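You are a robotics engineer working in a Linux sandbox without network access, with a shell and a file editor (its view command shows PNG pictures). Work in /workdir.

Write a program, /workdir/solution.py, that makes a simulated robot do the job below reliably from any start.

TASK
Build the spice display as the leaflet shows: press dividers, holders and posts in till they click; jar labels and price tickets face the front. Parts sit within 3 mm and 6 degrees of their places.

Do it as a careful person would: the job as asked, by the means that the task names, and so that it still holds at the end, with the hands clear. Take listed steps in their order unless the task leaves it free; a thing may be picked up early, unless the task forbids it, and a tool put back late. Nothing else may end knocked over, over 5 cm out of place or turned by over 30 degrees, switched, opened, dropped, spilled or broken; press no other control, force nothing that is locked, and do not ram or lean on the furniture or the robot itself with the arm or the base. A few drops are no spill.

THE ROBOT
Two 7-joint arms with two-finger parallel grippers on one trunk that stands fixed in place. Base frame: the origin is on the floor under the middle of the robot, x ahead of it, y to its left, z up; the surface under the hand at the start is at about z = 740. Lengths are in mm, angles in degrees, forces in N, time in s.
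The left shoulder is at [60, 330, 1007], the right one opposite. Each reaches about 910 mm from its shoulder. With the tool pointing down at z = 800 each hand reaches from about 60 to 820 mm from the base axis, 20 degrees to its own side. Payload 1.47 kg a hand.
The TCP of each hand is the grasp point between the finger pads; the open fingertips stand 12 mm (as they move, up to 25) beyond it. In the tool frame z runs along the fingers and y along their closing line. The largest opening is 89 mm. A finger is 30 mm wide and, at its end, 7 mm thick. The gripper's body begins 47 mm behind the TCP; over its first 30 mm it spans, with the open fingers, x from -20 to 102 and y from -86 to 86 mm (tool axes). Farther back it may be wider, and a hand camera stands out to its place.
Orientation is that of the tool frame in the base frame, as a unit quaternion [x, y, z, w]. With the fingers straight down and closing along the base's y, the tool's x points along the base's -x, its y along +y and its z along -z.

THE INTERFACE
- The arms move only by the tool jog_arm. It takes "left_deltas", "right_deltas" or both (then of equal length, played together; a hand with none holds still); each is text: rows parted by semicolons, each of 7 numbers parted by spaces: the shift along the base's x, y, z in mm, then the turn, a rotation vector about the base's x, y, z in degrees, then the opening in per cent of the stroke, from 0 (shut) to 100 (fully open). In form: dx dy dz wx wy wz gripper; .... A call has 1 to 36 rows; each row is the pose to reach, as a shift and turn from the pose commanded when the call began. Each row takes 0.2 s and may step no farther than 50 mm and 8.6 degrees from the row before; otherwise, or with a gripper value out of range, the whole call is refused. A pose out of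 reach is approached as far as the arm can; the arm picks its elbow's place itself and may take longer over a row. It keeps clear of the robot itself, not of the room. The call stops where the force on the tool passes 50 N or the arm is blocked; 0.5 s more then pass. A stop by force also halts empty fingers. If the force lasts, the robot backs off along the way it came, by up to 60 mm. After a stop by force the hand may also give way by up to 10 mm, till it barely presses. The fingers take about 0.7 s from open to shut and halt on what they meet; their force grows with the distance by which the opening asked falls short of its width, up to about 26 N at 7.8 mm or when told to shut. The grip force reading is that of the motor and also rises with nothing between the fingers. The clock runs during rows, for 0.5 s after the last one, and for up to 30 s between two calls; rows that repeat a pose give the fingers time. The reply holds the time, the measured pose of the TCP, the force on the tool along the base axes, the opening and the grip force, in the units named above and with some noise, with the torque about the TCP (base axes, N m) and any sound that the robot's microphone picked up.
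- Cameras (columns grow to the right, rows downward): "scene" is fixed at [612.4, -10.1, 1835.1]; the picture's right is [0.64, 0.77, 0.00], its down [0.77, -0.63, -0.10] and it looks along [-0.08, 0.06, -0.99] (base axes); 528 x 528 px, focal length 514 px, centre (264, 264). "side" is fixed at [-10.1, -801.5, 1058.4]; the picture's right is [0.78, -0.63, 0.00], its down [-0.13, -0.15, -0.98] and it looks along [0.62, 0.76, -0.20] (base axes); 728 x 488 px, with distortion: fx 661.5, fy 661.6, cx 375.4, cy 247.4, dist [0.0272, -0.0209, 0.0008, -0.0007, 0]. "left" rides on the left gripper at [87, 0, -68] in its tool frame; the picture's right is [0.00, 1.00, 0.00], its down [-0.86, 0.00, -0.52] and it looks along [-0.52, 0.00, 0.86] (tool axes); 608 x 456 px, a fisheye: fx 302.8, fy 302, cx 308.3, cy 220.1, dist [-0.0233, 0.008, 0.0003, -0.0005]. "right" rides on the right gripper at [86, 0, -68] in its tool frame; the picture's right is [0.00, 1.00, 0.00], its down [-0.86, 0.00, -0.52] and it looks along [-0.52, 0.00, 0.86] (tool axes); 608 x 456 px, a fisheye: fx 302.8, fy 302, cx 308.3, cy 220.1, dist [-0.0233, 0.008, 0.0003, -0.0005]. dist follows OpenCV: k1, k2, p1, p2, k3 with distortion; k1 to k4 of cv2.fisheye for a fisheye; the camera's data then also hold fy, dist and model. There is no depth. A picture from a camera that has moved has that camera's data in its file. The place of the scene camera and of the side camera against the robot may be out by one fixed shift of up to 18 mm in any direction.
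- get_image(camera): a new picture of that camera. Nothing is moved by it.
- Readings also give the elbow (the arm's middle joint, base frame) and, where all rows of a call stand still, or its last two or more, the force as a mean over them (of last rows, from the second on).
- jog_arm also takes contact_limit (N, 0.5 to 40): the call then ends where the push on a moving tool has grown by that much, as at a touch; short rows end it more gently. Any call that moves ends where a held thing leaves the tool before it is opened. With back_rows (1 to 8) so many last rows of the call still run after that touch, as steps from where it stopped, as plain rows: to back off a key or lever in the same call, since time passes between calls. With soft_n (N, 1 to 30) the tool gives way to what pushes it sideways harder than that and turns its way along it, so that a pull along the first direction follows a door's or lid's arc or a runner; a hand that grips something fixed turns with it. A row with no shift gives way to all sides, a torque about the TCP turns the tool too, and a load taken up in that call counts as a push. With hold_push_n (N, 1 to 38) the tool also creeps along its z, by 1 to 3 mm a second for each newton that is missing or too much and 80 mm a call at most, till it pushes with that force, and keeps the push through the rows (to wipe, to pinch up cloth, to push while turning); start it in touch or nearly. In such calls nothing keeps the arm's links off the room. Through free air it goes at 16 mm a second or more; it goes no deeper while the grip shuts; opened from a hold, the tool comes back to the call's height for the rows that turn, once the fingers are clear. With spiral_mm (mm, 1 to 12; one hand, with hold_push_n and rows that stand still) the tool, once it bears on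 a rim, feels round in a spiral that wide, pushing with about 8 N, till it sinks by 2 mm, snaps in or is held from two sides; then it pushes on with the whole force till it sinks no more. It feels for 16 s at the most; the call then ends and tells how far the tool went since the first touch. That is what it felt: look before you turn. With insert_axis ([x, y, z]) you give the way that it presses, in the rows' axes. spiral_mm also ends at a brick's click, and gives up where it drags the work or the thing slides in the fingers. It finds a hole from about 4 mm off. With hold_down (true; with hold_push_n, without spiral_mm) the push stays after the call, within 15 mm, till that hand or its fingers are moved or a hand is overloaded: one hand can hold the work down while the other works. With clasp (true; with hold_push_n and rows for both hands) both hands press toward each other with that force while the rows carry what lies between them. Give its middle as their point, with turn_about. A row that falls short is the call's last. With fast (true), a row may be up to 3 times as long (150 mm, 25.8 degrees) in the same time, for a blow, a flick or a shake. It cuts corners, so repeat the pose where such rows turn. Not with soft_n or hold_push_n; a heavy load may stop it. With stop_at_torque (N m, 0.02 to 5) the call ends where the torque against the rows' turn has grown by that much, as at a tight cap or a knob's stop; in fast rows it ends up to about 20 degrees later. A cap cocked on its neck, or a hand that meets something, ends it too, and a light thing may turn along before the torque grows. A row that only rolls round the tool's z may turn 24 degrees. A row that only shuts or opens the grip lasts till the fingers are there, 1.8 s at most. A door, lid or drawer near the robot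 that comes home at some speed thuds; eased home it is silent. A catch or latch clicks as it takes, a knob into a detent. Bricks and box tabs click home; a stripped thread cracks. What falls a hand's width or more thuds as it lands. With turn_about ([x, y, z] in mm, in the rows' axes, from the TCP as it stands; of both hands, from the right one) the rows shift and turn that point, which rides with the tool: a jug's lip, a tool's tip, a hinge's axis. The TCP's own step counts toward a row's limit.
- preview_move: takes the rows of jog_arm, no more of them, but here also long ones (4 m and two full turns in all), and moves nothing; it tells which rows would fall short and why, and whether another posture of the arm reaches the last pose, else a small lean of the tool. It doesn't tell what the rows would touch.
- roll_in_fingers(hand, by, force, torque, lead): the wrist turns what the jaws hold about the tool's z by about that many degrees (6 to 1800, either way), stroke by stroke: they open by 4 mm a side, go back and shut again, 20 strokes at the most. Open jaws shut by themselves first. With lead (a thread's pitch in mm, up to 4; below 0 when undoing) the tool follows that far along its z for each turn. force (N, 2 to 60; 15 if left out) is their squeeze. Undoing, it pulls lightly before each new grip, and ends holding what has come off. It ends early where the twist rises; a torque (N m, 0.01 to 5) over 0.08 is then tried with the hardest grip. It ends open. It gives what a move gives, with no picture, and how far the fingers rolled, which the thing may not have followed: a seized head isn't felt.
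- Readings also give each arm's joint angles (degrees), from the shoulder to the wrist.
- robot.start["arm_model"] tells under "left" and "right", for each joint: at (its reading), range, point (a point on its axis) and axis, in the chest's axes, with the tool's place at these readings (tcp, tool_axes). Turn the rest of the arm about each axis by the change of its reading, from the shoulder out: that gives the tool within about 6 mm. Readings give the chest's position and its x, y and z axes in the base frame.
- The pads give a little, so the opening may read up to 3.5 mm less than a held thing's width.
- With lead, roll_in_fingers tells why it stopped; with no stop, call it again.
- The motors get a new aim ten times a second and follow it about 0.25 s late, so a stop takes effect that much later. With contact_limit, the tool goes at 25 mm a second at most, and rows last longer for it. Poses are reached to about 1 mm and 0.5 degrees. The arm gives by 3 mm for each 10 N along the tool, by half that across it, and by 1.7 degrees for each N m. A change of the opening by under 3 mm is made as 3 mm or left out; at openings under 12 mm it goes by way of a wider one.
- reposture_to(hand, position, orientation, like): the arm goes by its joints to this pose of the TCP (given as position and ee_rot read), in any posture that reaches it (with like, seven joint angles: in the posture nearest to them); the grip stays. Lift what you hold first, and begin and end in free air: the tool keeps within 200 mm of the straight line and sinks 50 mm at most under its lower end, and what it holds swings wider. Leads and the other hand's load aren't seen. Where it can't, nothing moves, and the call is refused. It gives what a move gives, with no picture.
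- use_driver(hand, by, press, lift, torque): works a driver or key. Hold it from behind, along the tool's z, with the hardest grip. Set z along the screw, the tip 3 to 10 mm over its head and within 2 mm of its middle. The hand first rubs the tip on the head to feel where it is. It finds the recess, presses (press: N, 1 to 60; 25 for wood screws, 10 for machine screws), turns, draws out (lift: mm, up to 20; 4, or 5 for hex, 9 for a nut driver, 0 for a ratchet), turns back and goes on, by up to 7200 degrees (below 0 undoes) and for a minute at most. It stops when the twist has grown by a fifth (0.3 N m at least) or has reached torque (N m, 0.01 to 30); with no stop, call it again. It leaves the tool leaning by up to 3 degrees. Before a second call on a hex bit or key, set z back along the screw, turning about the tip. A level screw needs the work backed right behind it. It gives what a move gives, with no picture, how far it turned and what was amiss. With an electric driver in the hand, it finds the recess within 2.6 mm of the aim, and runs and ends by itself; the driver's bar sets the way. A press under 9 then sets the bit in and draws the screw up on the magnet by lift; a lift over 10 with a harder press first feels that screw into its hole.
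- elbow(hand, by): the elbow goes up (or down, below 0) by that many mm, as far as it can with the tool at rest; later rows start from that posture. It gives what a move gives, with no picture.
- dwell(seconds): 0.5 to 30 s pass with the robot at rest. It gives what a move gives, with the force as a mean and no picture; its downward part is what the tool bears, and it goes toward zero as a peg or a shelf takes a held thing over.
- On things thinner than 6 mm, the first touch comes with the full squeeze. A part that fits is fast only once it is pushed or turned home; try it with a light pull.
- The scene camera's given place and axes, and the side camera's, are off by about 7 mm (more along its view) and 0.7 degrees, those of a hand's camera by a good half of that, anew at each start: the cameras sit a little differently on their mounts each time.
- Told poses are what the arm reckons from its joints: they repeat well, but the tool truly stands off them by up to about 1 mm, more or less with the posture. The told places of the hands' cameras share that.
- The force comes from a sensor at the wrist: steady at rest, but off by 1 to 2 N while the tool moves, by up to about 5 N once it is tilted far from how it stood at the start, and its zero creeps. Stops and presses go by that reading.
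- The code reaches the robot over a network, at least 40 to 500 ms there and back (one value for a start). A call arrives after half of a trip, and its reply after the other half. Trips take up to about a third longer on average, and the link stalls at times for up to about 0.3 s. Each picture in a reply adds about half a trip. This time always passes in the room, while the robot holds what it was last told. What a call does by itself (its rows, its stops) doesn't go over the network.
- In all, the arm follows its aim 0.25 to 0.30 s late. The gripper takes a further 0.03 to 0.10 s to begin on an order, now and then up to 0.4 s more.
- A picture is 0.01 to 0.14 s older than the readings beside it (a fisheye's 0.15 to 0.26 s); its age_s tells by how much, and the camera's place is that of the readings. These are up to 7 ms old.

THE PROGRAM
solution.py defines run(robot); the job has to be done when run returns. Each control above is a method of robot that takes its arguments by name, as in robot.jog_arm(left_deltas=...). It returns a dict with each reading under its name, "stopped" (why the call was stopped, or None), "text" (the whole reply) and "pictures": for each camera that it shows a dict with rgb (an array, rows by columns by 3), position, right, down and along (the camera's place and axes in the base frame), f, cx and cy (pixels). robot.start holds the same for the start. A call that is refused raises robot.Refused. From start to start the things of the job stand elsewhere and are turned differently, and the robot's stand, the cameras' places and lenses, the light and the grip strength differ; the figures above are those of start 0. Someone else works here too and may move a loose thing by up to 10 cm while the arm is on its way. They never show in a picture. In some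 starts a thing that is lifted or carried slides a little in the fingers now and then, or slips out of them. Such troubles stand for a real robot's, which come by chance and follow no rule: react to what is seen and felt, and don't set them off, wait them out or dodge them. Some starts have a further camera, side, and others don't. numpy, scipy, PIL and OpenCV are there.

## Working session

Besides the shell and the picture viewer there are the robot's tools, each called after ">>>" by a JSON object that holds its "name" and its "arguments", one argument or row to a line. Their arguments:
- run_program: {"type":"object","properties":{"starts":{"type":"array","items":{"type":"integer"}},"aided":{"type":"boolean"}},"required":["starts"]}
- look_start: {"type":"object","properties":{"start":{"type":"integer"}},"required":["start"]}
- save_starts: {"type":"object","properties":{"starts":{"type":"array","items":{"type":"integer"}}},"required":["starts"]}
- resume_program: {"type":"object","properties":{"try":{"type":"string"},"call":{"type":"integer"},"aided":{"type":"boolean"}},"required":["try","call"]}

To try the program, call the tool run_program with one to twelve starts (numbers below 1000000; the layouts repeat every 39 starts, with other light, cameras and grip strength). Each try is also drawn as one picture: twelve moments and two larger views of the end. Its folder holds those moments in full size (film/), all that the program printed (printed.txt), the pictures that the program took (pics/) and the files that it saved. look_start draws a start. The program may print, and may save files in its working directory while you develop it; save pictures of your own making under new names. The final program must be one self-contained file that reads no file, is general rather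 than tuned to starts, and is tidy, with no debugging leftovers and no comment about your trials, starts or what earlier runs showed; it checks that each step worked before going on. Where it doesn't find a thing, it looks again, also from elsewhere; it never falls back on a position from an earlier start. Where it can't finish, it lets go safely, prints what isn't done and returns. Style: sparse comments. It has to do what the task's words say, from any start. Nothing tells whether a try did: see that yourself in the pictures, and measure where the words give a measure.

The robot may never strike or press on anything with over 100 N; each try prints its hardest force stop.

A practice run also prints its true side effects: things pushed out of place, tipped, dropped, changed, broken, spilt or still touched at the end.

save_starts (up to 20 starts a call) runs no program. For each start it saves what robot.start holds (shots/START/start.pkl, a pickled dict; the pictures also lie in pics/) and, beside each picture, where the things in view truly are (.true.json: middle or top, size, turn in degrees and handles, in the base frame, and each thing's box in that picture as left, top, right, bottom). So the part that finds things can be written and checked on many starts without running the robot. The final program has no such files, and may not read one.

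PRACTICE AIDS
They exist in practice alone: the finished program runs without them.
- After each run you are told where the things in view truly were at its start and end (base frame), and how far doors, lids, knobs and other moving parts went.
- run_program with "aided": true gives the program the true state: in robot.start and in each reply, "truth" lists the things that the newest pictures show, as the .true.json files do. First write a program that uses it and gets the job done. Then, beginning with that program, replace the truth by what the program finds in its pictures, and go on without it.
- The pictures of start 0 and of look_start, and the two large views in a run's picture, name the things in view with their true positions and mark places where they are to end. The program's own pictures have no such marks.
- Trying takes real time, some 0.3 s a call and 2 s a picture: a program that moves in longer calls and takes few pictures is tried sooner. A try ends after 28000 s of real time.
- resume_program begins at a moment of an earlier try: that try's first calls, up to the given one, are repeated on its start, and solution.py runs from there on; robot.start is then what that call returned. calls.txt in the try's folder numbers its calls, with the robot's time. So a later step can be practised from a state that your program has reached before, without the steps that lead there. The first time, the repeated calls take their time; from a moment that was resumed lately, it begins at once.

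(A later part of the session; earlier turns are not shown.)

```bash
cd /workdir; cat src/c_arms.py
```

```text
# ---------------------------------------------------------------- arms

CAMERA = np.array([86.4, 0, -68])
STROKE = 88.8
LINK_RADII, AMPLE = (65, 62, 50, 44), 8
LINK_SHAPES = [Shape([rod(r, -.6 * r, length)], 40) for r, length in zip(LINK_RADII, (330, 380, 150, 20))]
COLUMN = Shape([rod(75, -270, 75)], 40)


class Slipped(Trouble):
    """The part that an arm held has left the fingers."""

    def __init__(self, arm):
        super().__init__(f'the {arm.held} slipped out of the fingers')
        self.arm = arm


def eased(length, top):
    """Fractions of a way, one a row, with steps that grow to top and shrink again."""
    n = 1
    while (steps := np.minimum(np.minimum(np.arange(1, n + 1), np.arange(n, 0, -1)) / 3, 1)).sum() * top < length:
        n += 1
    return np.cumsum(steps) / steps.sum()


def same(a, b):
    return norm((a - b)[:3, 3]) < .3 and norm(rotvec(a @ inv(b))) < .2


def glide(a, b, laps=0, step=40.0):
    """Poses along the line from a to b; laps adds whole turns about the vertical."""
    relative = b[:3, :3] @ a[:3, :3].T
    twist = yaw_of(relative)
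    swing = rotvec(relative @ turn(Z, -twist))
    twist += 360 * laps
    shift = b[:3, 3] - a[:3, 3]
    rows = max(norm(shift) / step, np.hypot(twist, norm(swing)) / 7.8)
    return [pose(a[:3, 3] + t * shift, turn(swing, t) @ turn(Z, t * twist) @ a[:3, :3]) for t in eased(rows, 1)]


class Arm:
    def __init__(self, rig, side):
        self.rig, self.side = rig, side
        start = rig.robot.start
        model = start['arm_model'][side]
        chest = pose(start['chest position'], np.array(start['chest axes']).T)
        self.zero, self.limits = np.radians(model['at']), np.radians(model['range'])
        self.pivots, self.axes = moved(chest, model['point']), unit(np.array(model['axis']) @ chest[:3, :3].T)
        self.tool = chest @ pose(model['tcp'], Rotation.from_matrix(np.array(model['tool_axes']).T).as_matrix())
        self.cross = np.array([np.cross(np.eye(3), a) for a in self.axes])
        self.square = self.cross @ self.cross
        self.shoulder = self.pivots[1]
        self.outward = np.sign(self.shoulder[1])
        self.home = pose(self.shoulder + (440, 70 * self.outward, 10), tool_axes(180))
        self.column = Thing('column', pose(self.shoulder), shape=COLUMN)
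        self.opening = 100.0
        self.aim = self.held = self.grip = self.width = self.mount = None
        self.white = np.full(3, 170.0)

    def read(self, reply):
        value = lambda name: np.array(reply[f'{self.side}_{name}'], float)
        self.pose = pose(value('position'), Rotation.from_quat(value('ee_rot')).as_matrix())
        self.q, self.gap = np.radians(value('joint angles')), float(value('finger_gap'))
        self.force = value('contact_force')  #dev
        if self.aim is None:
            self.aim = self.pose
        if self.held:
            self.held.pose = self.pose @ self.grip

    @property
    def other(self):
        return next(arm for arm in self.rig.arms if arm is not self)

    # Kinematics

    def forward(self, q):
        d = (q - self.zero)[:, None, None]
        steps = np.eye(3) + np.sin(d) * self.cross + (1 - np.cos(d)) * self.square
        R, t, pivots, axes = np.eye(3), np.zeros(3), np.empty((7, 3)), np.empty((7, 3))
        for i in range(7):
            pivots[i], axes[i] = R @ self.pivots[i] + t, R @ self.axes[i]
            R = R @ steps[i]
            t = pivots[i] - R @ self.pivots[i]
        return pose(t, R) @ self.tool, pivots, axes

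    def solve(self, goal, q, upright=False):
        """Joint angles for the pose by least motion from q, as the controller finds them, or None."""
        for _ in range(25 if upright else 8):
            T, pivots, axes = self.forward(q)
            M = goal[:3, :3] @ T[:3, :3].T
            error = np.r_[(goal[:3, 3] - T[:3, 3]) / 300, (M - M.T)[[2, 0, 1], [1, 2, 0]] / 2]
            if norm(error) < 1.5e-3:
                return q
            J = np.r_[np.cross(axes, T[:3, 3] - pivots).T / 300, axes.T]
            J[:, 2] *= .3 if upright else 1
            step = J.T @ np.linalg.solve(J @ J.T + 1e-4 * np.eye(6), error)
            step[2] *= .3 if upright else 1
            q = q + step * min(1, .45 / abs(step).max())
        return None

    def slack(self, q):
        """Degrees to spare from the joints' limits, the stretched elbow and the straight wrist."""
        inside = np.minimum(q - self.limits[:, 0], self.limits[:, 1] - q).min()
        return min(np.degrees(inside), 2 * (np.degrees(q[3]) - 38), np.degrees(q[5]))

    def posture(self, goal):
        """An elbow-up posture that reaches the pose with ease, or None."""
        wrist = goal[:3, 3] - 247 * goal[:3, 2] - self.shoulder
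        if norm(wrist) > 725 or norm(wrist[:2]) < 170:
            return None
        q = np.radians([0, 20, 0, 95, 0, 65, 0])
        q[0] = np.arctan2(wrist[1], wrist[0]) * self.axes[0, 2]
        T, _, axes = self.forward(q)
        q[6] = np.radians(yaw_of(T[:3, :3].T @ goal[:3, :3])) * np.sign(axes[6] @ T[:3, 2])
        q = self.solve(goal, q, upright=True)
        if q is not None:
            q[6] = np.radians(wrap(np.degrees(q[6])))
        return q if q is not None and self.slack(q) > 14 else None

    def joints(self, q):
        T, pivots, _ = self.forward(q)
        return np.r_[pivots[[1, 3, 4, 6]], [T[:3, 3] - 160 * T[:3, 2]]]

    def bodies(self, camera=True):
        """The hand and the links as things."""
        joints = self.joints(self.q)
        things = [Thing('hand', self.pose, shape=gripper(round(self.gap), camera))]
        for a, b, shape in zip(joints, joints[1:], LINK_SHAPES):
            R = Rotation.align_vectors([b - a], [Z])[0].as_matrix()
            things.append(Thing('link', pose(a, R), shape=shape))
        return things

    # Clearance

    def link_room(self, q, obstacles):
        """How far the links keep from the obstacles, up to ample."""
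        joints = self.joints(q)
        return min(self.rig.room(np.linspace(a, b, int(norm(b - a) // 40) + 2), obstacles, radius + AMPLE) - radius
                   for a, b, radius in zip(joints, joints[1:], LINK_RADII))

    def room(self, T, obstacles, within):
        """How far the hand and its load keep from the obstacles at that pose."""
        points = gripper(round(self.gap), True).points
        if self.held:
            points = np.r_[points, moved(self.grip, self.held.shape.points)]
        return self.rig.room(moved(T, points), obstacles + [self.column, self.other.column], within)

    def obstacles(self):
        return [t for t in self.rig.things if t.pose is not None and t is not self.held] + self.other.bodies()

    def route(self, goal):
        """The poses of the lowest way up, across and down to the goal that the arm can follow, or None."""
        obstacles, start = self.obstacles(), self.aim
        margins = (min(self.room(start, obstacles, 5), 5) - 1, 14, min(self.room(goal, obstacles, 5), 5) - 1)
        level = lambda T, z: shifted(T, max(z - T[2, 3], 0) * Z)
        lowest = min(start[2, 3], goal[2, 3])
        if not self.held and norm((goal - start)[:2, 3]) > 60:
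            lowest = max(lowest, self.rig.table + 135)
        for draw, rise, laps in itertools.product((0, 70, 160), (0, 15, 30, 50, 75, 105, 140, 190, 250), (0, 1, -1)):
            z = lowest + rise
            a, b = level(start, z), level(goal, z)
            if abs(yaw_of(b[:3, :3] @ a[:3, :3].T) + 360 * laps) > 350:
                continue
            across = glide(a, b, laps, 25 if draw else 40)
            for t, T in zip(np.linspace(0, 1, len(across) + 1)[1:], across):
                T[:2, 3] += draw * np.sin(np.pi * t) * unit((self.shoulder - T[:3, 3])[:2])
            legs = [glide(start, a, step=20), across, glide(b, goal, step=20)]
            if self.passable(legs, margins, obstacles):
                return [T for leg, first in zip(legs, (start, a, b)) if not same(first, leg[-1]) for T in leg + leg[-1:]]
        return None

    def passable(self, legs, margins, obstacles):
        if any(self.room(leg[-1], obstacles, max(margins)) < max(margins) for leg in legs[:-1]):
            return False
        q, postures, least = self.q, [], min(5, self.slack(self.q) - .5)
        for T in itertools.chain(*legs):
            q = self.solve(T, q)
            if q is None or self.slack(q) < least:
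                return False
            postures.append(q)
        before = self.pose
        for leg, margin in zip(legs, margins):
            for T in leg:
                if any(self.room(U, obstacles, margin + 1) < margin for U in (T, shifted(T, (before - T)[:3, 3] / 2))):
                    return False
                before = T
        least = self.link_room(self.q, obstacles) - 2
        return all(self.link_room(q, obstacles) >= least for q in postures[::-2])

    # Motion

    def jog(self, poses, **options):
        """Plays the poses; tells whether a touch ended it."""
        rows = [np.r_[T[:3, 3] - self.aim[:3, 3], rotvec(T[:3, :3] @ self.aim[:3, :3].T), self.opening] for T in poses]
        text = ';'.join(' '.join(f'{v:.3f}' for v in row) for row in rows)
        stopped = self.rig.call('jog_arm', **{f'{self.side}_deltas': text}, **options)['stopped']
        # The arm comes to rest up to a millimetre off its aim, so the aim is only eased toward the reading.
        off, turned = (self.pose - poses[-1])[:3, 3], rotvec(self.pose @ inv(poses[-1]))
        self.aim = self.pose
        if not stopped and norm(off) < 1.8 and norm(turned) < 1.2:
            self.aim = pose(poses[-1][:3, 3] + off / 4, turn(turned, .25) @ poses[-1][:3, :3])
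        if self.held and ('left the tool' in (stopped or '') or self.gap < self.width - 5):
            raise Slipped(self)
        if stopped and not options:
            raise Trouble(stopped)
        return bool(stopped)

    def follow(self, poses):
        while poses:
            n = next((i for i, T in enumerate(poses[:36]) if norm(rotvec(T @ inv(self.aim))) > 170), 36)
            part, poses = poses[:n], poses[n:]
            self.jog(part)
            if norm(part[-1][:3, 3] - self.pose[:3, 3]) > 15:
                raise Trouble(f'the {self.side} arm fell short')

    def line(self, goal, step=20.0):
        if not same(self.aim, goal):
            self.follow(glide(self.aim, goal, step=step) + [goal])

    def feel(self, way, force, speed):
        """Moves by that vector, at most speed mm a row, till the push has grown by force."""
        n = int(np.clip(np.ceil(norm(way) / speed), 1, 35))
        return self.jog([shifted(self.aim, way * i / n) for i in [*range(1, n + 1), n]], contact_limit=force)

    def set_gap(self, gap, rows=1):
        self.opening = float(np.clip(100 * gap / STROKE, 0, 100))
        self.jog([self.aim] * rows)

    def straighten(self):
        """Brings the elbow back over the arm's line; the tool may sway, so this needs free air."""
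        like = self.posture(self.pose)
        if like is not None and abs(like - self.q).max() > np.radians(20):
            self.rig.call('reposture_to', hand=self.side, position=self.pose[:3, 3].tolist(), like=np.degrees(like).tolist(),
                          orientation=Rotation.from_matrix(self.pose[:3, :3]).as_quat().tolist())
            self.aim = self.pose

    def tidy(self):
        if self.held or abs(self.q[2]) < np.radians(45):
            return
        like = self.posture(self.pose)
        if like is None or abs(like - self.q).max() > np.radians(80) or self.room(self.pose, self.obstacles(), 60) < 60:
            self.park()
        else:
            self.straighten()

    def travel(self, goal):
        if not self.other.held and norm((goal - self.other.pose)[:2, 3]) < 125:
            self.other.park()
        self.tidy()
        way = self.route(goal)
        for arm in (self.other, self):
            if way is None and not arm.parked() and (arm is self or not arm.held):
                arm.park()
                way = self.route(goal)
        if way is None:
            raise Trouble(f'the {self.side} arm has no free way')
        self.follow(way)

    def parked(self):
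        return norm(self.pose[:3, 3] - self.home[:3, 3]) < 20

    def go_home(self):
        for goal in (self.home, pose(self.home[:3, 3], self.pose[:3, :3])):
            if (way := self.route(goal)) is not None:
                self.follow(way)
                self.straighten()
                return True
        return False

    def back_off(self):
        """Moves a little in whichever direction gains most room; tells whether any was free."""
        obstacles = self.obstacles()
        margin = min(self.room(self.aim, obstacles, 5), 5) - 1
        goals = [shifted(self.aim, 70 * unit(d)) for d in itertools.product((0, -1, 1), (self.outward, 0), (1, 0, -1)) if any(d)]
        free = [T for T in goals if self.passable([glide(self.aim, T, step=15)], [margin], obstacles)]
        if free:
            self.line(max(free, key=lambda T: self.room(T, obstacles, 50) - norm((T - self.home)[:3, 3]) / 3))
        return bool(free)

    def park(self):
        for _ in range(4):
            if self.go_home():
                return
            if (self.other.held or self.other.parked() or not self.other.go_home()) and not self.back_off():
                break
        raise Trouble(f'the {self.side} arm has no free way home')

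    # Camera

    def look(self):
        view = View(self.rig.picture(self.side))
        view.anchor = pose(self.pose[:3, 3], view.pose[:3, :3])
        if self.mount is None:
            self.mount = inv(view.anchor) @ view.pose
        view.pose, view.white = view.anchor @ self.mount, self.white
        view.blockers = self.bodies(camera=False) + self.other.bodies()
        note('look', self, view)  #dev
        return view

    def viewpoint(self, target, azimuth, elevation, distance, lean):
        """The tool pose that puts the camera on that side of the target, the fingers leaning toward it."""
        eye = target + distance * (np.cos(np.radians(elevation)) * heading(azimuth) + np.sin(np.radians(elevation)) * Z)
        R = tool_axes(azimuth + 180, lean)
        return pose(eye - R @ CAMERA, R)

    def watch(self, target, azimuths, elevation=55, distance=230, stray=60, fresh=False, part=None, points=None):
        """Looks at the target from as near to one of the azimuths as is free and shows those points of the part."""
        @functools.cache
        def misplaced(*eye):
            d = eye - target
            off = min(abs(wrap(np.degrees(np.arctan2(d[1], d[0])) - a)) for a in azimuths) * (elevation < 85)
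            hidden = 1 - unhidden(np.array(eye), moved(part.pose, points), solid).mean() if part else 0
            return off / 15 + 9 * (off > stray + 1) + abs(90 - angle(d, Z) - elevation) / 8 + abs(norm(d) - distance) / 40 + 9 * hidden

        def misfit(T):
            eye = moved(T, CAMERA)
            return misplaced(*eye.round()) + (angle(target - eye, T[:3, :3] @ (-.42, 0, .91)) / 20) ** 2

        self.tidy()
        obstacles, tries = self.obstacles(), 0
        solid = [t for t in obstacles if t.kind != 'zone' and t is not part]
        obstacles += [Thing(t.kind, shifted(t.pose, h * Z), shape=t.shape) for t in self.other.bodies() for h in (-20, 45)]
        options = [] if fresh else [(misfit(self.pose) - 1.2, self.pose)]
        for centre, da, de, dd, aim in itertools.product(azimuths, range(-stray, stray + 1, 15), (0, -10, 12, 25),
                                                         (0, 45, 100), (10, 25, 40)):
            lean = 90 - (elevation + de) - aim
            if elevation + de <= 90 and -30 <= lean <= 50:
                T = self.viewpoint(target, centre + da, elevation + de, distance + dd, lean)
                options.append((misfit(T) + abs(da) / 60 + abs(lean) / 40 + norm(rotvec(T @ inv(self.pose))) / 150, T))
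        for cost, T in sorted(options, key=lambda option: option[0]):
            if cost > 15 or tries == 12:
                break
            q = self.q if T is self.pose else self.posture(T)
            if q is None or self.room(T, obstacles, 16) < (8 if T is self.pose else 16) or self.link_room(q, obstacles) < AMPLE:
                continue
            if T is self.pose:
                return self.look()
            if (way := self.route(T)) is not None:
                self.follow(way)
                return self.look()
            tries += 1
            if tries == 3 and not self.parked() and self.go_home():
                return self.watch(target, azimuths, elevation, distance, stray, True, part, points)
        return None


class Rig:
    """The robot and what is known of the things round it."""

    def __init__(self, robot):
        self.robot, self.things, self.table, self.clicks = robot, [], 740.0, 0
        self.arms = [Arm(self, side) for side in ('left', 'right')]
        for arm in self.arms:
            arm.read(robot.start)

    def call(self, control, **arguments):
        try:
            reply = getattr(self.robot, control)(**arguments)
        except self.robot.Refused as refusal:
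            raise Trouble(f'{control} was refused: {refusal}')
        for arm in self.arms:
            arm.read(reply)
        self.clicks += sum('snap' in line or 'click' in line for line in reply['text'].split('\n') if 'heard' in line)
        note('call', self, control, arguments, reply)  #dev
        return reply

    def picture(self, camera):
        return self.robot.get_image(camera=camera)['pictures'][camera]

    def room(self, points, obstacles, within):
        lo, hi = points.min(0), points.max(0)
        least = min(within, lo[2] - self.table)
        for thing in obstacles:
            centre = thing.centre
            if norm(centre - np.clip(centre, lo, hi)) < thing.shape.radius + within:
                least = min(least, thing.distance(points, within))
        return least
```

```bash
cd /workdir; cat src/d_plan.py src/e_look.py
```

```text
# ---------------------------------------------------------------- grasps

# For each part: the closing line, the width along it, and points for the pads,
# each with how far the fingertips go past it and a cost.
PINCHES = {
    'divider': [(Y, 5, [((0, 0, 30), 10, 0), ((0, 0, 30), 4, 2), ((32, 0, 26), 10, 2), ((-32, 0, 26), 10, 2)]),
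                (Z, 40, [((0, 0, 20), 3, 4)])],
    'post': [(heading(a), 13, [((0, 0, 98), 12, 0), ((0, 0, 60), 4.5, 2)]) for a in range(0, 180, 30)],
    'holder': [(X, 9, [((0, 0, 13), 8, 0), ((0, 0, 16), 5, .4)]),
               (Y, 52, [((0, 0, z), 4, 3 + abs(z - 10) / 6) for z in (10, 17, 3, 24, -4)])],
    'ticket': [(X, 2, [((0, 0, 31), 6, 0), ((0, 0, 33), 3, .5)] + [((0, y, z), 4, 4) for y in (-17, 17) for z in (5, 20)])],
    'jar': [(heading(a), 46, [((0, 0, 76), 9, 0), ((0, 0, 79), 4.5, 1), ((0, 0, 36), 10, 3)]) for a in range(0, 180, 15)],
    'sign': [(X, 12, [((0, y, 42), 12, abs(y) / 30) for y in (0, 45, -45)]),
             (Z, 55, [((0, y, 27.5), 6, 3 + abs(y) / 45) for y in (0, 45, -45)])],
}
TURNS = {'divider': (0, 180), 'holder': (0, 180), 'sign': (0, 180), 'post': range(0, 360, 30)}
HOVER = 30


def apart(a, b, within=12.0):
    return min(a.distance(moved(b.pose, b.shape.points), within), b.distance(moved(a.pose, a.shape.points), within))


def hand_at(T, gap):
    return Thing('hand', T, shape=gripper(round(gap)))


def backed(T, distance):
    return shifted(T, -distance * T[:3, 2])


class Grasp:
    """A way to hold a part: the pose of the tool in the part's frame."""

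    def __init__(self, kind, tcp, width, cost=0.0):
        self.kind, self.tcp, self.width, self.cost = kind, tcp, width, cost

    def possible(self):
        return apart(hand_at(self.tcp, self.width + 2), Thing(self.kind, np.eye(4))) > .3


@functools.cache
def grasps(kind):
    found = []
    for axis, width, points in PINCHES[kind]:
        for (point, past, cost), degrees, s in itertools.product(points, range(0, 360, 15), (1, -1)):
            approach = turn(axis, degrees) @ (X if axis[2] else -Z)
            R = np.c_[np.cross(s * axis, approach), s * axis, approach]
            found.append(Grasp(kind, pose(point + approach * (past - fingertip(width)), R), width, cost))
    return found


class Stance:
    """An arm holding a part, by a grasp, where the part rests or is to rest."""

    def __init__(self, arm, grasp, where, placing):
        self.arm, self.grasp, self.where, self.placing = arm, grasp, where, placing
        self.tcp = where @ grasp.tcp
        self.tilt = angle(self.tcp[:3, 2], -Z)
        self.way = unit(Z - self.tcp[:3, 1] * self.tcp[2, 1])
        facing = np.arctan2(-self.tcp[0, 1], self.tcp[1, 1]) - np.arctan2(*(self.tcp[:3, 3] - arm.shoulder)[1::-1])
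        self.twist = wrap(np.degrees(facing) - 180)
        stretch = max(norm(self.tcp[:3, 3] - 247 * self.tcp[:3, 2] - arm.shoulder) - 660, 0)
        self.cost = (grasp.cost / 2 + (self.tilt / (22 if placing else 32)) ** 2 + (self.twist / 170) ** 4 + (stretch / 55) ** 2
                     + (not placing) * max(-arm.outward * self.tcp[1, 3], 0) / 100)
        self.gap = self.extra = None

    def hover(self):
        """The tool's pose with the fingertips above the part's top."""
        top = moved(self.where, SHAPES[self.grasp.kind].corners)[:, 2].max()
        return shifted(self.tcp, self.way * (top + HOVER - moved(self.tcp, gripper(round(self.gap)).corners)[:, 2].min()))

    def judge(self, obstacles):
        """Picks the opening to come or leave with, and returns the further cost of tight room; inf if it can't be done."""
        if self.extra is None:
            self.extra = self.tightness(obstacles)
        return self.extra

    def tightness(self, obstacles):
        arm, width = self.arm, self.grasp.width
        if norm(self.tcp[:3, 3] - 247 * self.tcp[:3, 2] - arm.shoulder) > 725 or not self.grasp.possible:
            return np.inf
        near = [t for t in obstacles if norm(t.centre - self.tcp[:3, 3]) < t.shape.radius + 260]
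        if (least := self.spare(self.tcp, width + 1, near)) < 0:
            return np.inf
        for h in (0, 70):
            if (q := arm.posture(shifted(self.tcp, h * self.way))) is None or arm.link_room(q, obstacles) < AMPLE:
                return np.inf
        for cost, more in enumerate((16, 11, 7, 4) if self.placing else (26, 18, 12, 8, 5)):
            self.gap = min(max(width + more, 13), 88)
            if min(self.spare(shifted(self.tcp, h * self.way), self.gap, near) for h in (0, 12, 30, 55, 85)) >= min(more / 8, 2):
                return (.15 if self.placing else .35) * cost + .1 * max(5 - least, 0)
        return np.inf

    def spare(self, T, gap, obstacles):
        """Room beyond the least that the fingers need, and that the rest of the hand needs."""
        hand = hand_at(T, gap)
        points, fingers = moved(T, hand.shape.points), hand.shape.points[:, 2] > fingertip(gap) - 43
        floors = [t for t in obstacles if t.kind in FLOORS]
        if self.arm.rig.room(points[fingers], floors, 2) < 1.2:
            return -1.0
        spare = self.arm.rig.room(points[~fingers], obstacles, 11) - 5
        for thing in obstacles:
            if thing not in floors and norm(thing.centre - T[:3, 3]) < thing.shape.radius + 90 and spare >= 0:
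                spare = min(spare, apart(hand, thing) - 1)
        return spare


def cheapest(options, obstacles, count=1):
    """Of (cost, stances) options, those few that cost least once their stances are judged."""
    best = []
    for cost, stances in sorted(options, key=lambda option: option[0]):
        if len(best) >= count and cost >= best[count - 1][0]:
            break
        for stance in sorted(stances, key=lambda s: s.extra is None):
            if (cost := cost + stance.judge(obstacles)) == np.inf:
                break
        else:
            best = sorted(best + [(cost, stances)], key=lambda option: option[0])
    return best[:count]


def meeting(give, take, obstacles):
    """A pose in free air at which the part can pass from one grasp to the other, with its cost; None if there is none."""
    a, b = give.grasp.tcp, take.grasp.tcp
    if not 25 < angle(a[:3, 2], b[:3, 2]) < 125:
        return None
    room = min(apart(hand_at(backed(U, d), one.grasp.width + 16), hand_at(V, two.grasp.width), 15)
               for U, V, one, two in ((b, a, take, give), (a, b, give, take)) for d in (0, 20, 45))
    if room < 4:
        return None
    down, across = unit(a[:3, 2] + b[:3, 2]), unit(a[:3, 2] - b[:3, 2])
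    middle = (give.arm.shoulder + take.arm.shoulder) / 2
    level = Rotation.align_vectors([-Z, unit(take.arm.shoulder - give.arm.shoulder)], [down, across])[0].as_matrix()
    choices = itertools.product((0, 25, -25, 50, -50), (0, 20, -20), (380, 460, 320), (-110, -60, -10))
    for spin, lean, x, z in sorted(choices, key=lambda c: abs(c[0]) / 25 + abs(c[1]) / 20 + abs(c[2] - 380) / 60 + (c[3] + 110) / 70)[:45]:
        R = turn(Z, spin) @ turn(X, lean) @ level
        M = pose(middle + (x, 0, z) - R @ (a + b)[:3, 3] / 2, R)
        poses = [(s.arm, backed(M @ s.grasp.tcp, d)) for s in (give, take) for d in (0, 55)]
        if all(arm.rig.room(moved(T, gripper(60).points), obstacles, 25) >= 25 and arm.posture(T) is not None for arm, T in poses):
            return M, (15 - room) / 8 + (abs(spin) + abs(lean)) / 60
    return None


class Plan:
    """How a part gets to its goal: taken up by one stance, set down by another, between hands at meet if they differ."""

    def __init__(self, cost, pick, place, meet=None):
        self.cost, self.pick, self.place, self.meet = cost, pick, place, meet


def plan(arms, part, goals, obstacles, holding=None):
    """The best plan to bring the part to one of the goals, or None. holding: the stance of an arm that has it already."""
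    goals = [goal @ flat(0, 0, 0, yaw) for goal in goals for yaw in TURNS.get(part.kind, (0,))]
    places_by = lambda arm, grasp: [s for goal in goals if goal[2, :3] @ grasp.tcp[:3, 2] < -.62 for s in [Stance(arm, grasp, goal, True)]]
    if holding:
        picks = [holding]
    elif any(apart(Thing(part.kind, shifted(part.pose, h * Z)), t) < 0 for h in (10, 25, 45) for t in obstacles if t.kind in PINCHES):
        return None
    else:
        picks = [Stance(arm, grasp, part.pose, False) for grasp in grasps(part.kind) for arm in arms
                 if part.pose[2, :3] @ grasp.tcp[:3, 2] < -.48 and abs(part.pose[2, :3] @ grasp.tcp[:3, 1]) < .5]
    direct = cheapest([(pick.cost + place.cost + abs(pick.twist - place.twist) / 200, (pick, place))
                       for pick in picks for place in places_by(pick.arm, pick.grasp)], obstacles)
    plans = [Plan(cost, *stances) for cost, stances in direct]
    for arm in arms:
        if plans and min(p.cost for p in plans) < 6:
            break
        gives = cheapest([(s.cost, (s,)) for s in picks if s.arm is arm], obstacles, 24)
        takes = gives and cheapest([(s.cost, (s,)) for grasp in grasps(part.kind) for s in places_by(arm.other, grasp)], obstacles, 24)
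        for cost, give, take in sorted(((a + b + 4, give, take) for a, (give,) in gives for b, (take,) in takes), key=lambda o: o[0]):
            if plans and cost >= min(p.cost for p in plans) - .5:
                break
            if met := meeting(give, take, obstacles):
                plans.append(Plan(cost + met[1], give, take, met[0]))
    return min(plans, key=lambda p: p.cost, default=None)


# ---------------------------------------------------------------- keeping track of things

ZONE = Shape([box((-200, 170), 480, (-18, 140)), Prism([(0, 120), (0, 400), (330, 400), (330, 250)], -400, 400, axis=1)], 50)
MAT_SLOTS = {'divider': MAT_DIVIDERS, 'post': MAT_POSTS, 'holder': MAT_HOLDERS}
SURE = {'post': .7, 'ticket': .9, 'jar': .88}


class Scene(Rig):
    """Finds the things on the table and keeps their poses up to date."""

    def __init__(self, robot):
        super().__init__(robot)
        self.base = self.lanes = None
        self.mats = {}
        self.parts = [Thing('jar', colour=c) for c in COLOURS for _ in JAR_ROWS] + [Thing('sign')]
        self.parts += [Thing(kind) for kind, slots in MAT_SLOTS.items() for _ in slots] + [Thing('ticket', colour=c) for c in COLOURS]
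        self.things += self.parts

    def known(self, but=None):
        return [t for t in self.things if t.pose is not None and t is not but and t.kind != 'zone']

    def nearest_arms(self, point):
        return sorted((arm for arm in self.arms if not arm.held), key=lambda arm: norm(arm.shoulder - point))

    def overview(self):
        view = View(self.picture('scene'))
        view.blockers = [body for arm in self.arms for body in arm.bodies()]
        note('look', self, view)  #dev
        return view

    def find_base(self):
        """A view that shows the base's holes, and the base's rough pose."""
        for arm in self.arms:
            arm.park()
        looks = [self.overview] + [functools.partial(arm.watch, np.array([x, y * arm.outward, self.table]), [180], 70, 400)
                                   for x, y in ((550, 0), (700, 100), (450, 250)) for arm in self.arms]
        for look in looks:
            if view := look():
                count, T = match_holes(view, self.table + TABLE_TO_BASE)
                if count > 8:
                    return view, T
        raise Trouble('the base was not found')

    def survey(self):
        first, T = self.find_base()
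        self.base, zone = Thing('base', T), Thing('zone', pose(T[:3, 3]), shape=ZONE)
        self.things += [self.base, zone]
        first.white = plate_colour([first], T)
        rough = sorted(find_mats([first], self.base, self.table), key=lambda M: -M[1, 3])
        if len(rough) < 2:
            rough = [T @ flat(-20, y, TABLE_TO_MAT - TABLE_TO_BASE) for y in (300, -300)]
        plate, sides = [], []
        for arm, M in zip(self.arms, rough):
            own = np.degrees(np.arctan2(*(arm.shoulder - T[:3, 3])[1::-1]))
            plate.append([view for aim, azimuth, elevation, distance in (
                ((0, 0, 0), own, 45, 290), ((-30, 40, 0), own - 80, 70, 250), ((0, -50, 0), own, 88, 230),
                ((-30, -40, 0), own + 80, 70, 250), ((-20, 50, 0), 180, 55, 250))
                if (view := arm.watch(moved(T, aim), [azimuth], elevation, distance, stray=30, fresh=True))])
            sides.append([view for aim, azimuth, elevation, distance in (
                ((30, 0, 0), -90 * arm.outward, 65, 270), ((0, 0, 0), 180, 45, 300), ((0, 0, 0), 180, 75, 330),
                ((40, 60 * arm.outward, 0), 90 * arm.outward, 65, 270))
                if (view := arm.watch(moved(M, aim), [azimuth], elevation, distance, fresh=True))])
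            arm.park()
        self.base.pose, mounts, counts = calibrate(plate, T)
        if min(counts) < 3:
            raise Trouble('the hand cameras did not see the base well enough')
        self.table = self.base.pose[2, 3] - TABLE_TO_BASE
        for arm, mount, near, far in zip(self.arms, mounts, plate, sides):
            arm.mount, arm.white = mount, plate_colour(near, self.base.pose)
            for view in near + far:
                view.pose, view.white = view.anchor @ mount, arm.white
        first.pose = shifted(first.pose, (self.base.pose - T)[:3, 3])
        self.lay_out(first, sum(plate, []), sides)
        self.things.remove(zone)

    def lay_out(self, first, plate, sides):
        """Finds the mats, the leaflet and the parts in the survey's views."""
        mats = find_mats([first] + sum(sides, []), self.base, self.table)
        if len(mats) < 2:
            raise Trouble('the two mats were not found')
        views = {id(M): max(sides, key=lambda side: -norm(side[0].eye - M[:3, 3])) for M in mats}
        warmth = lambda M: sum(level_map(seen := views[id(M)], [likeness(v, c) for v in seen], M[:3, 3] + 84 * Z, 130, 5)[0].sum()
                               for c in ('red', 'yellow'))
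        for kind, M in zip(('parts mat', 'jar mat'), sorted(mats, key=warmth)):
            mat = self.mats[kind] = Thing(kind, M)
            mat.views = views[id(M)]
            mat.pose = fit(mat, mat.views, self.known(), (6, 6, 0, 0, 0, 2))[0]
            self.things.append(mat)
        leaflet, met = find_leaflet([first] + plate[::2], self.known(), self.base, self.table)
        self.things.append(leaflet)
        self.lanes = lane_colours(leaflet, plate, self.known(leaflet))
        for azimuth, arm in itertools.product((0, 25), self.arms):
            if not self.lanes and (view := arm.watch(moved(leaflet.pose, (20, -105, 40)), [yaw_of(leaflet.pose) + 180 + azimuth], 40, 280)):
                leaflet.pose = find_leaflet([first, view], self.known(leaflet), self.base, self.table)[0].pose
                self.lanes = lane_colours(leaflet, [view], self.known(leaflet))
        if not self.lanes:
            raise Trouble("the leaflet's plan could not be read")
        slots = {kind: list(places) for kind, places in MAT_SLOTS.items()}
        for part in self.parts:
            mat = self.mats['jar mat' if part.colour else 'parts mat']
            part.last, others = mat.pose[:3, 3], self.known()
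            while part.pose is None and slots.get(part.kind):
                seen = Sighting(Blotch(part, mat.views, others), others, mat.pose @ pose(slots[part.kind].pop(0)), (1, 1, .3, .3, .3, 1))
                part.pose = seen.pose if seen.worth > .5 else None
            if part.pose is None:
                self.spot(part, mat.views, part.last, 320)
        for part in self.parts:
            if part.pose is None:
                self.hunt(part)
        note('layout', *[f'\n{t} {ps(t.pose)}' for t in self.things])  #dev

    def spot(self, part, views, centre, reach):
        found = search(part, views, self.known(part), self.table, centre, reach)
        if found and found.worth > SURE.get(part.kind, .85):
            part.pose, part.views = found.pose, list(views)
            self.read_print(part)
            note('found', part, part.pose, found.worth)  #dev
            return True
        return False

    def hunt(self, part):
        """Looks for a lost part from several sides, near where it last was and then farther off."""
        part.pose, views = None, []
        places = [part.last] + [t.pose[:3, 3] + (0, y, 0) for t in (*self.mats.values(), self.base) for y in (110, -110)]
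        for centre in sorted(places, key=lambda place: norm(place - part.last)):
            centre = np.r_[centre[:2], self.table + 20]
            for azimuth, elevation in ((180, 80), (90, 55), (-90, 55), (180, 45)):
                for arm in self.nearest_arms(centre):
                    if view := arm.watch(centre, [azimuth], elevation, 280, fresh=True):
                        views = views[-2:] + [view]
                        break
                if len(views) > 1 and self.spot(part, views, centre, 220):
                    return self.review(views, part)
        raise Trouble(f'the {part} was not found')

    def read_print(self, part):
        """Turns the part's pose to match its label or print, and tells whether that is beyond doubt."""
        others = self.known(part)
        if part.kind == 'jar':
            degrees, margin = label_turn(part, part.pose, part.views, others)
            part.pose = part.pose @ flat(0, 0, 0, degrees)
        elif part.kind in ('ticket', 'sign'):
            part.pose, margin = upright_print(part, part.pose, part.views, others)
        else:
            return True
        note('print', part, part.pose, margin)  #dev
        return margin > 2.5

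    def study(self, part):
        """Takes further looks till the part's label or print is beyond doubt."""
        for i in range(4):
            if self.read_print(part):
                return
            lying = abs(part.pose[2, 2]) < .7
            normal = heading(180 + (LABEL * (-1) ** i if part.kind == 'jar' else 180 * (i % 2)))
            points = normal * (part.shape.hi[0] + 3) + np.linspace(.3, .6, 4)[:, None] * part.shape.hi * Z
            azimuth = np.degrees(np.arctan2(*(part.pose[:3, :3] @ normal)[1::-1]))
            for arm in self.nearest_arms(part.centre)[:1]:
                view = (arm.watch(part.centre, [azimuth], 75, 200, 90, True) if lying
                        else arm.watch(part.centre, [azimuth], 42, 200, 45, True, part, points))
                if view and not self.confirm(part, view):
                    self.hunt(part)

    def confirm(self, part, view):
        """Corrects a resting part's pose by a new view, or finds where it has been moved; tells whether it was found."""
        others, part.last, spread = self.known(part), part.centre, (2, 2, .3, .3, .3, 2.5)
        seen = Sighting(Blotch(part, [view], others), others, part.pose, spread)
        if seen.worth > SURE.get(part.kind, .85) - .15 and norm(moved(seen.pose, part.shape.centre) - part.last) < 4:
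            part.views = part.views + [view]
            part.pose = Sighting(Blotch(part, part.views[-3:], others), others, seen.pose, spread).pose
            return True
        return self.spot(part, [view], part.last, 130)

    def review(self, views, but=None):
        """Looks again for the loose parts that these views do not show where they were."""
        for part in self.parts:
            if part.pose is None or part is but or part.placed or any(part is arm.held for arm in self.arms):
                continue
            near = [view for view in views if norm(view.eye - part.centre) < 330 and view.inside(view.project(part.centre), 25)]
            if near and part.kind != 'post' and Blotch(part, near, self.known(part)).share(part.pose) < -.1:
                note('gone', part, part.pose)  #dev
                part.last = part.centre
                self.spot(part, near, part.last, 130)

    def anchor(self, view):
        """Shifts the view's camera so that the base and what is fixed in it fall where the picture shows them."""
        riders = [t for t in self.parts if t.placed and t.kind in ('divider', 'post')]
        T, met, length = fit(self.base, [view], self.known(self.base), (1.5, 1.5, 1.5, 0, 0, 0), riders=riders)
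        if met > .45 and length > 100:
            view.pose = shifted(view.pose, (self.base.pose - T)[:3, 3])
        return view
```

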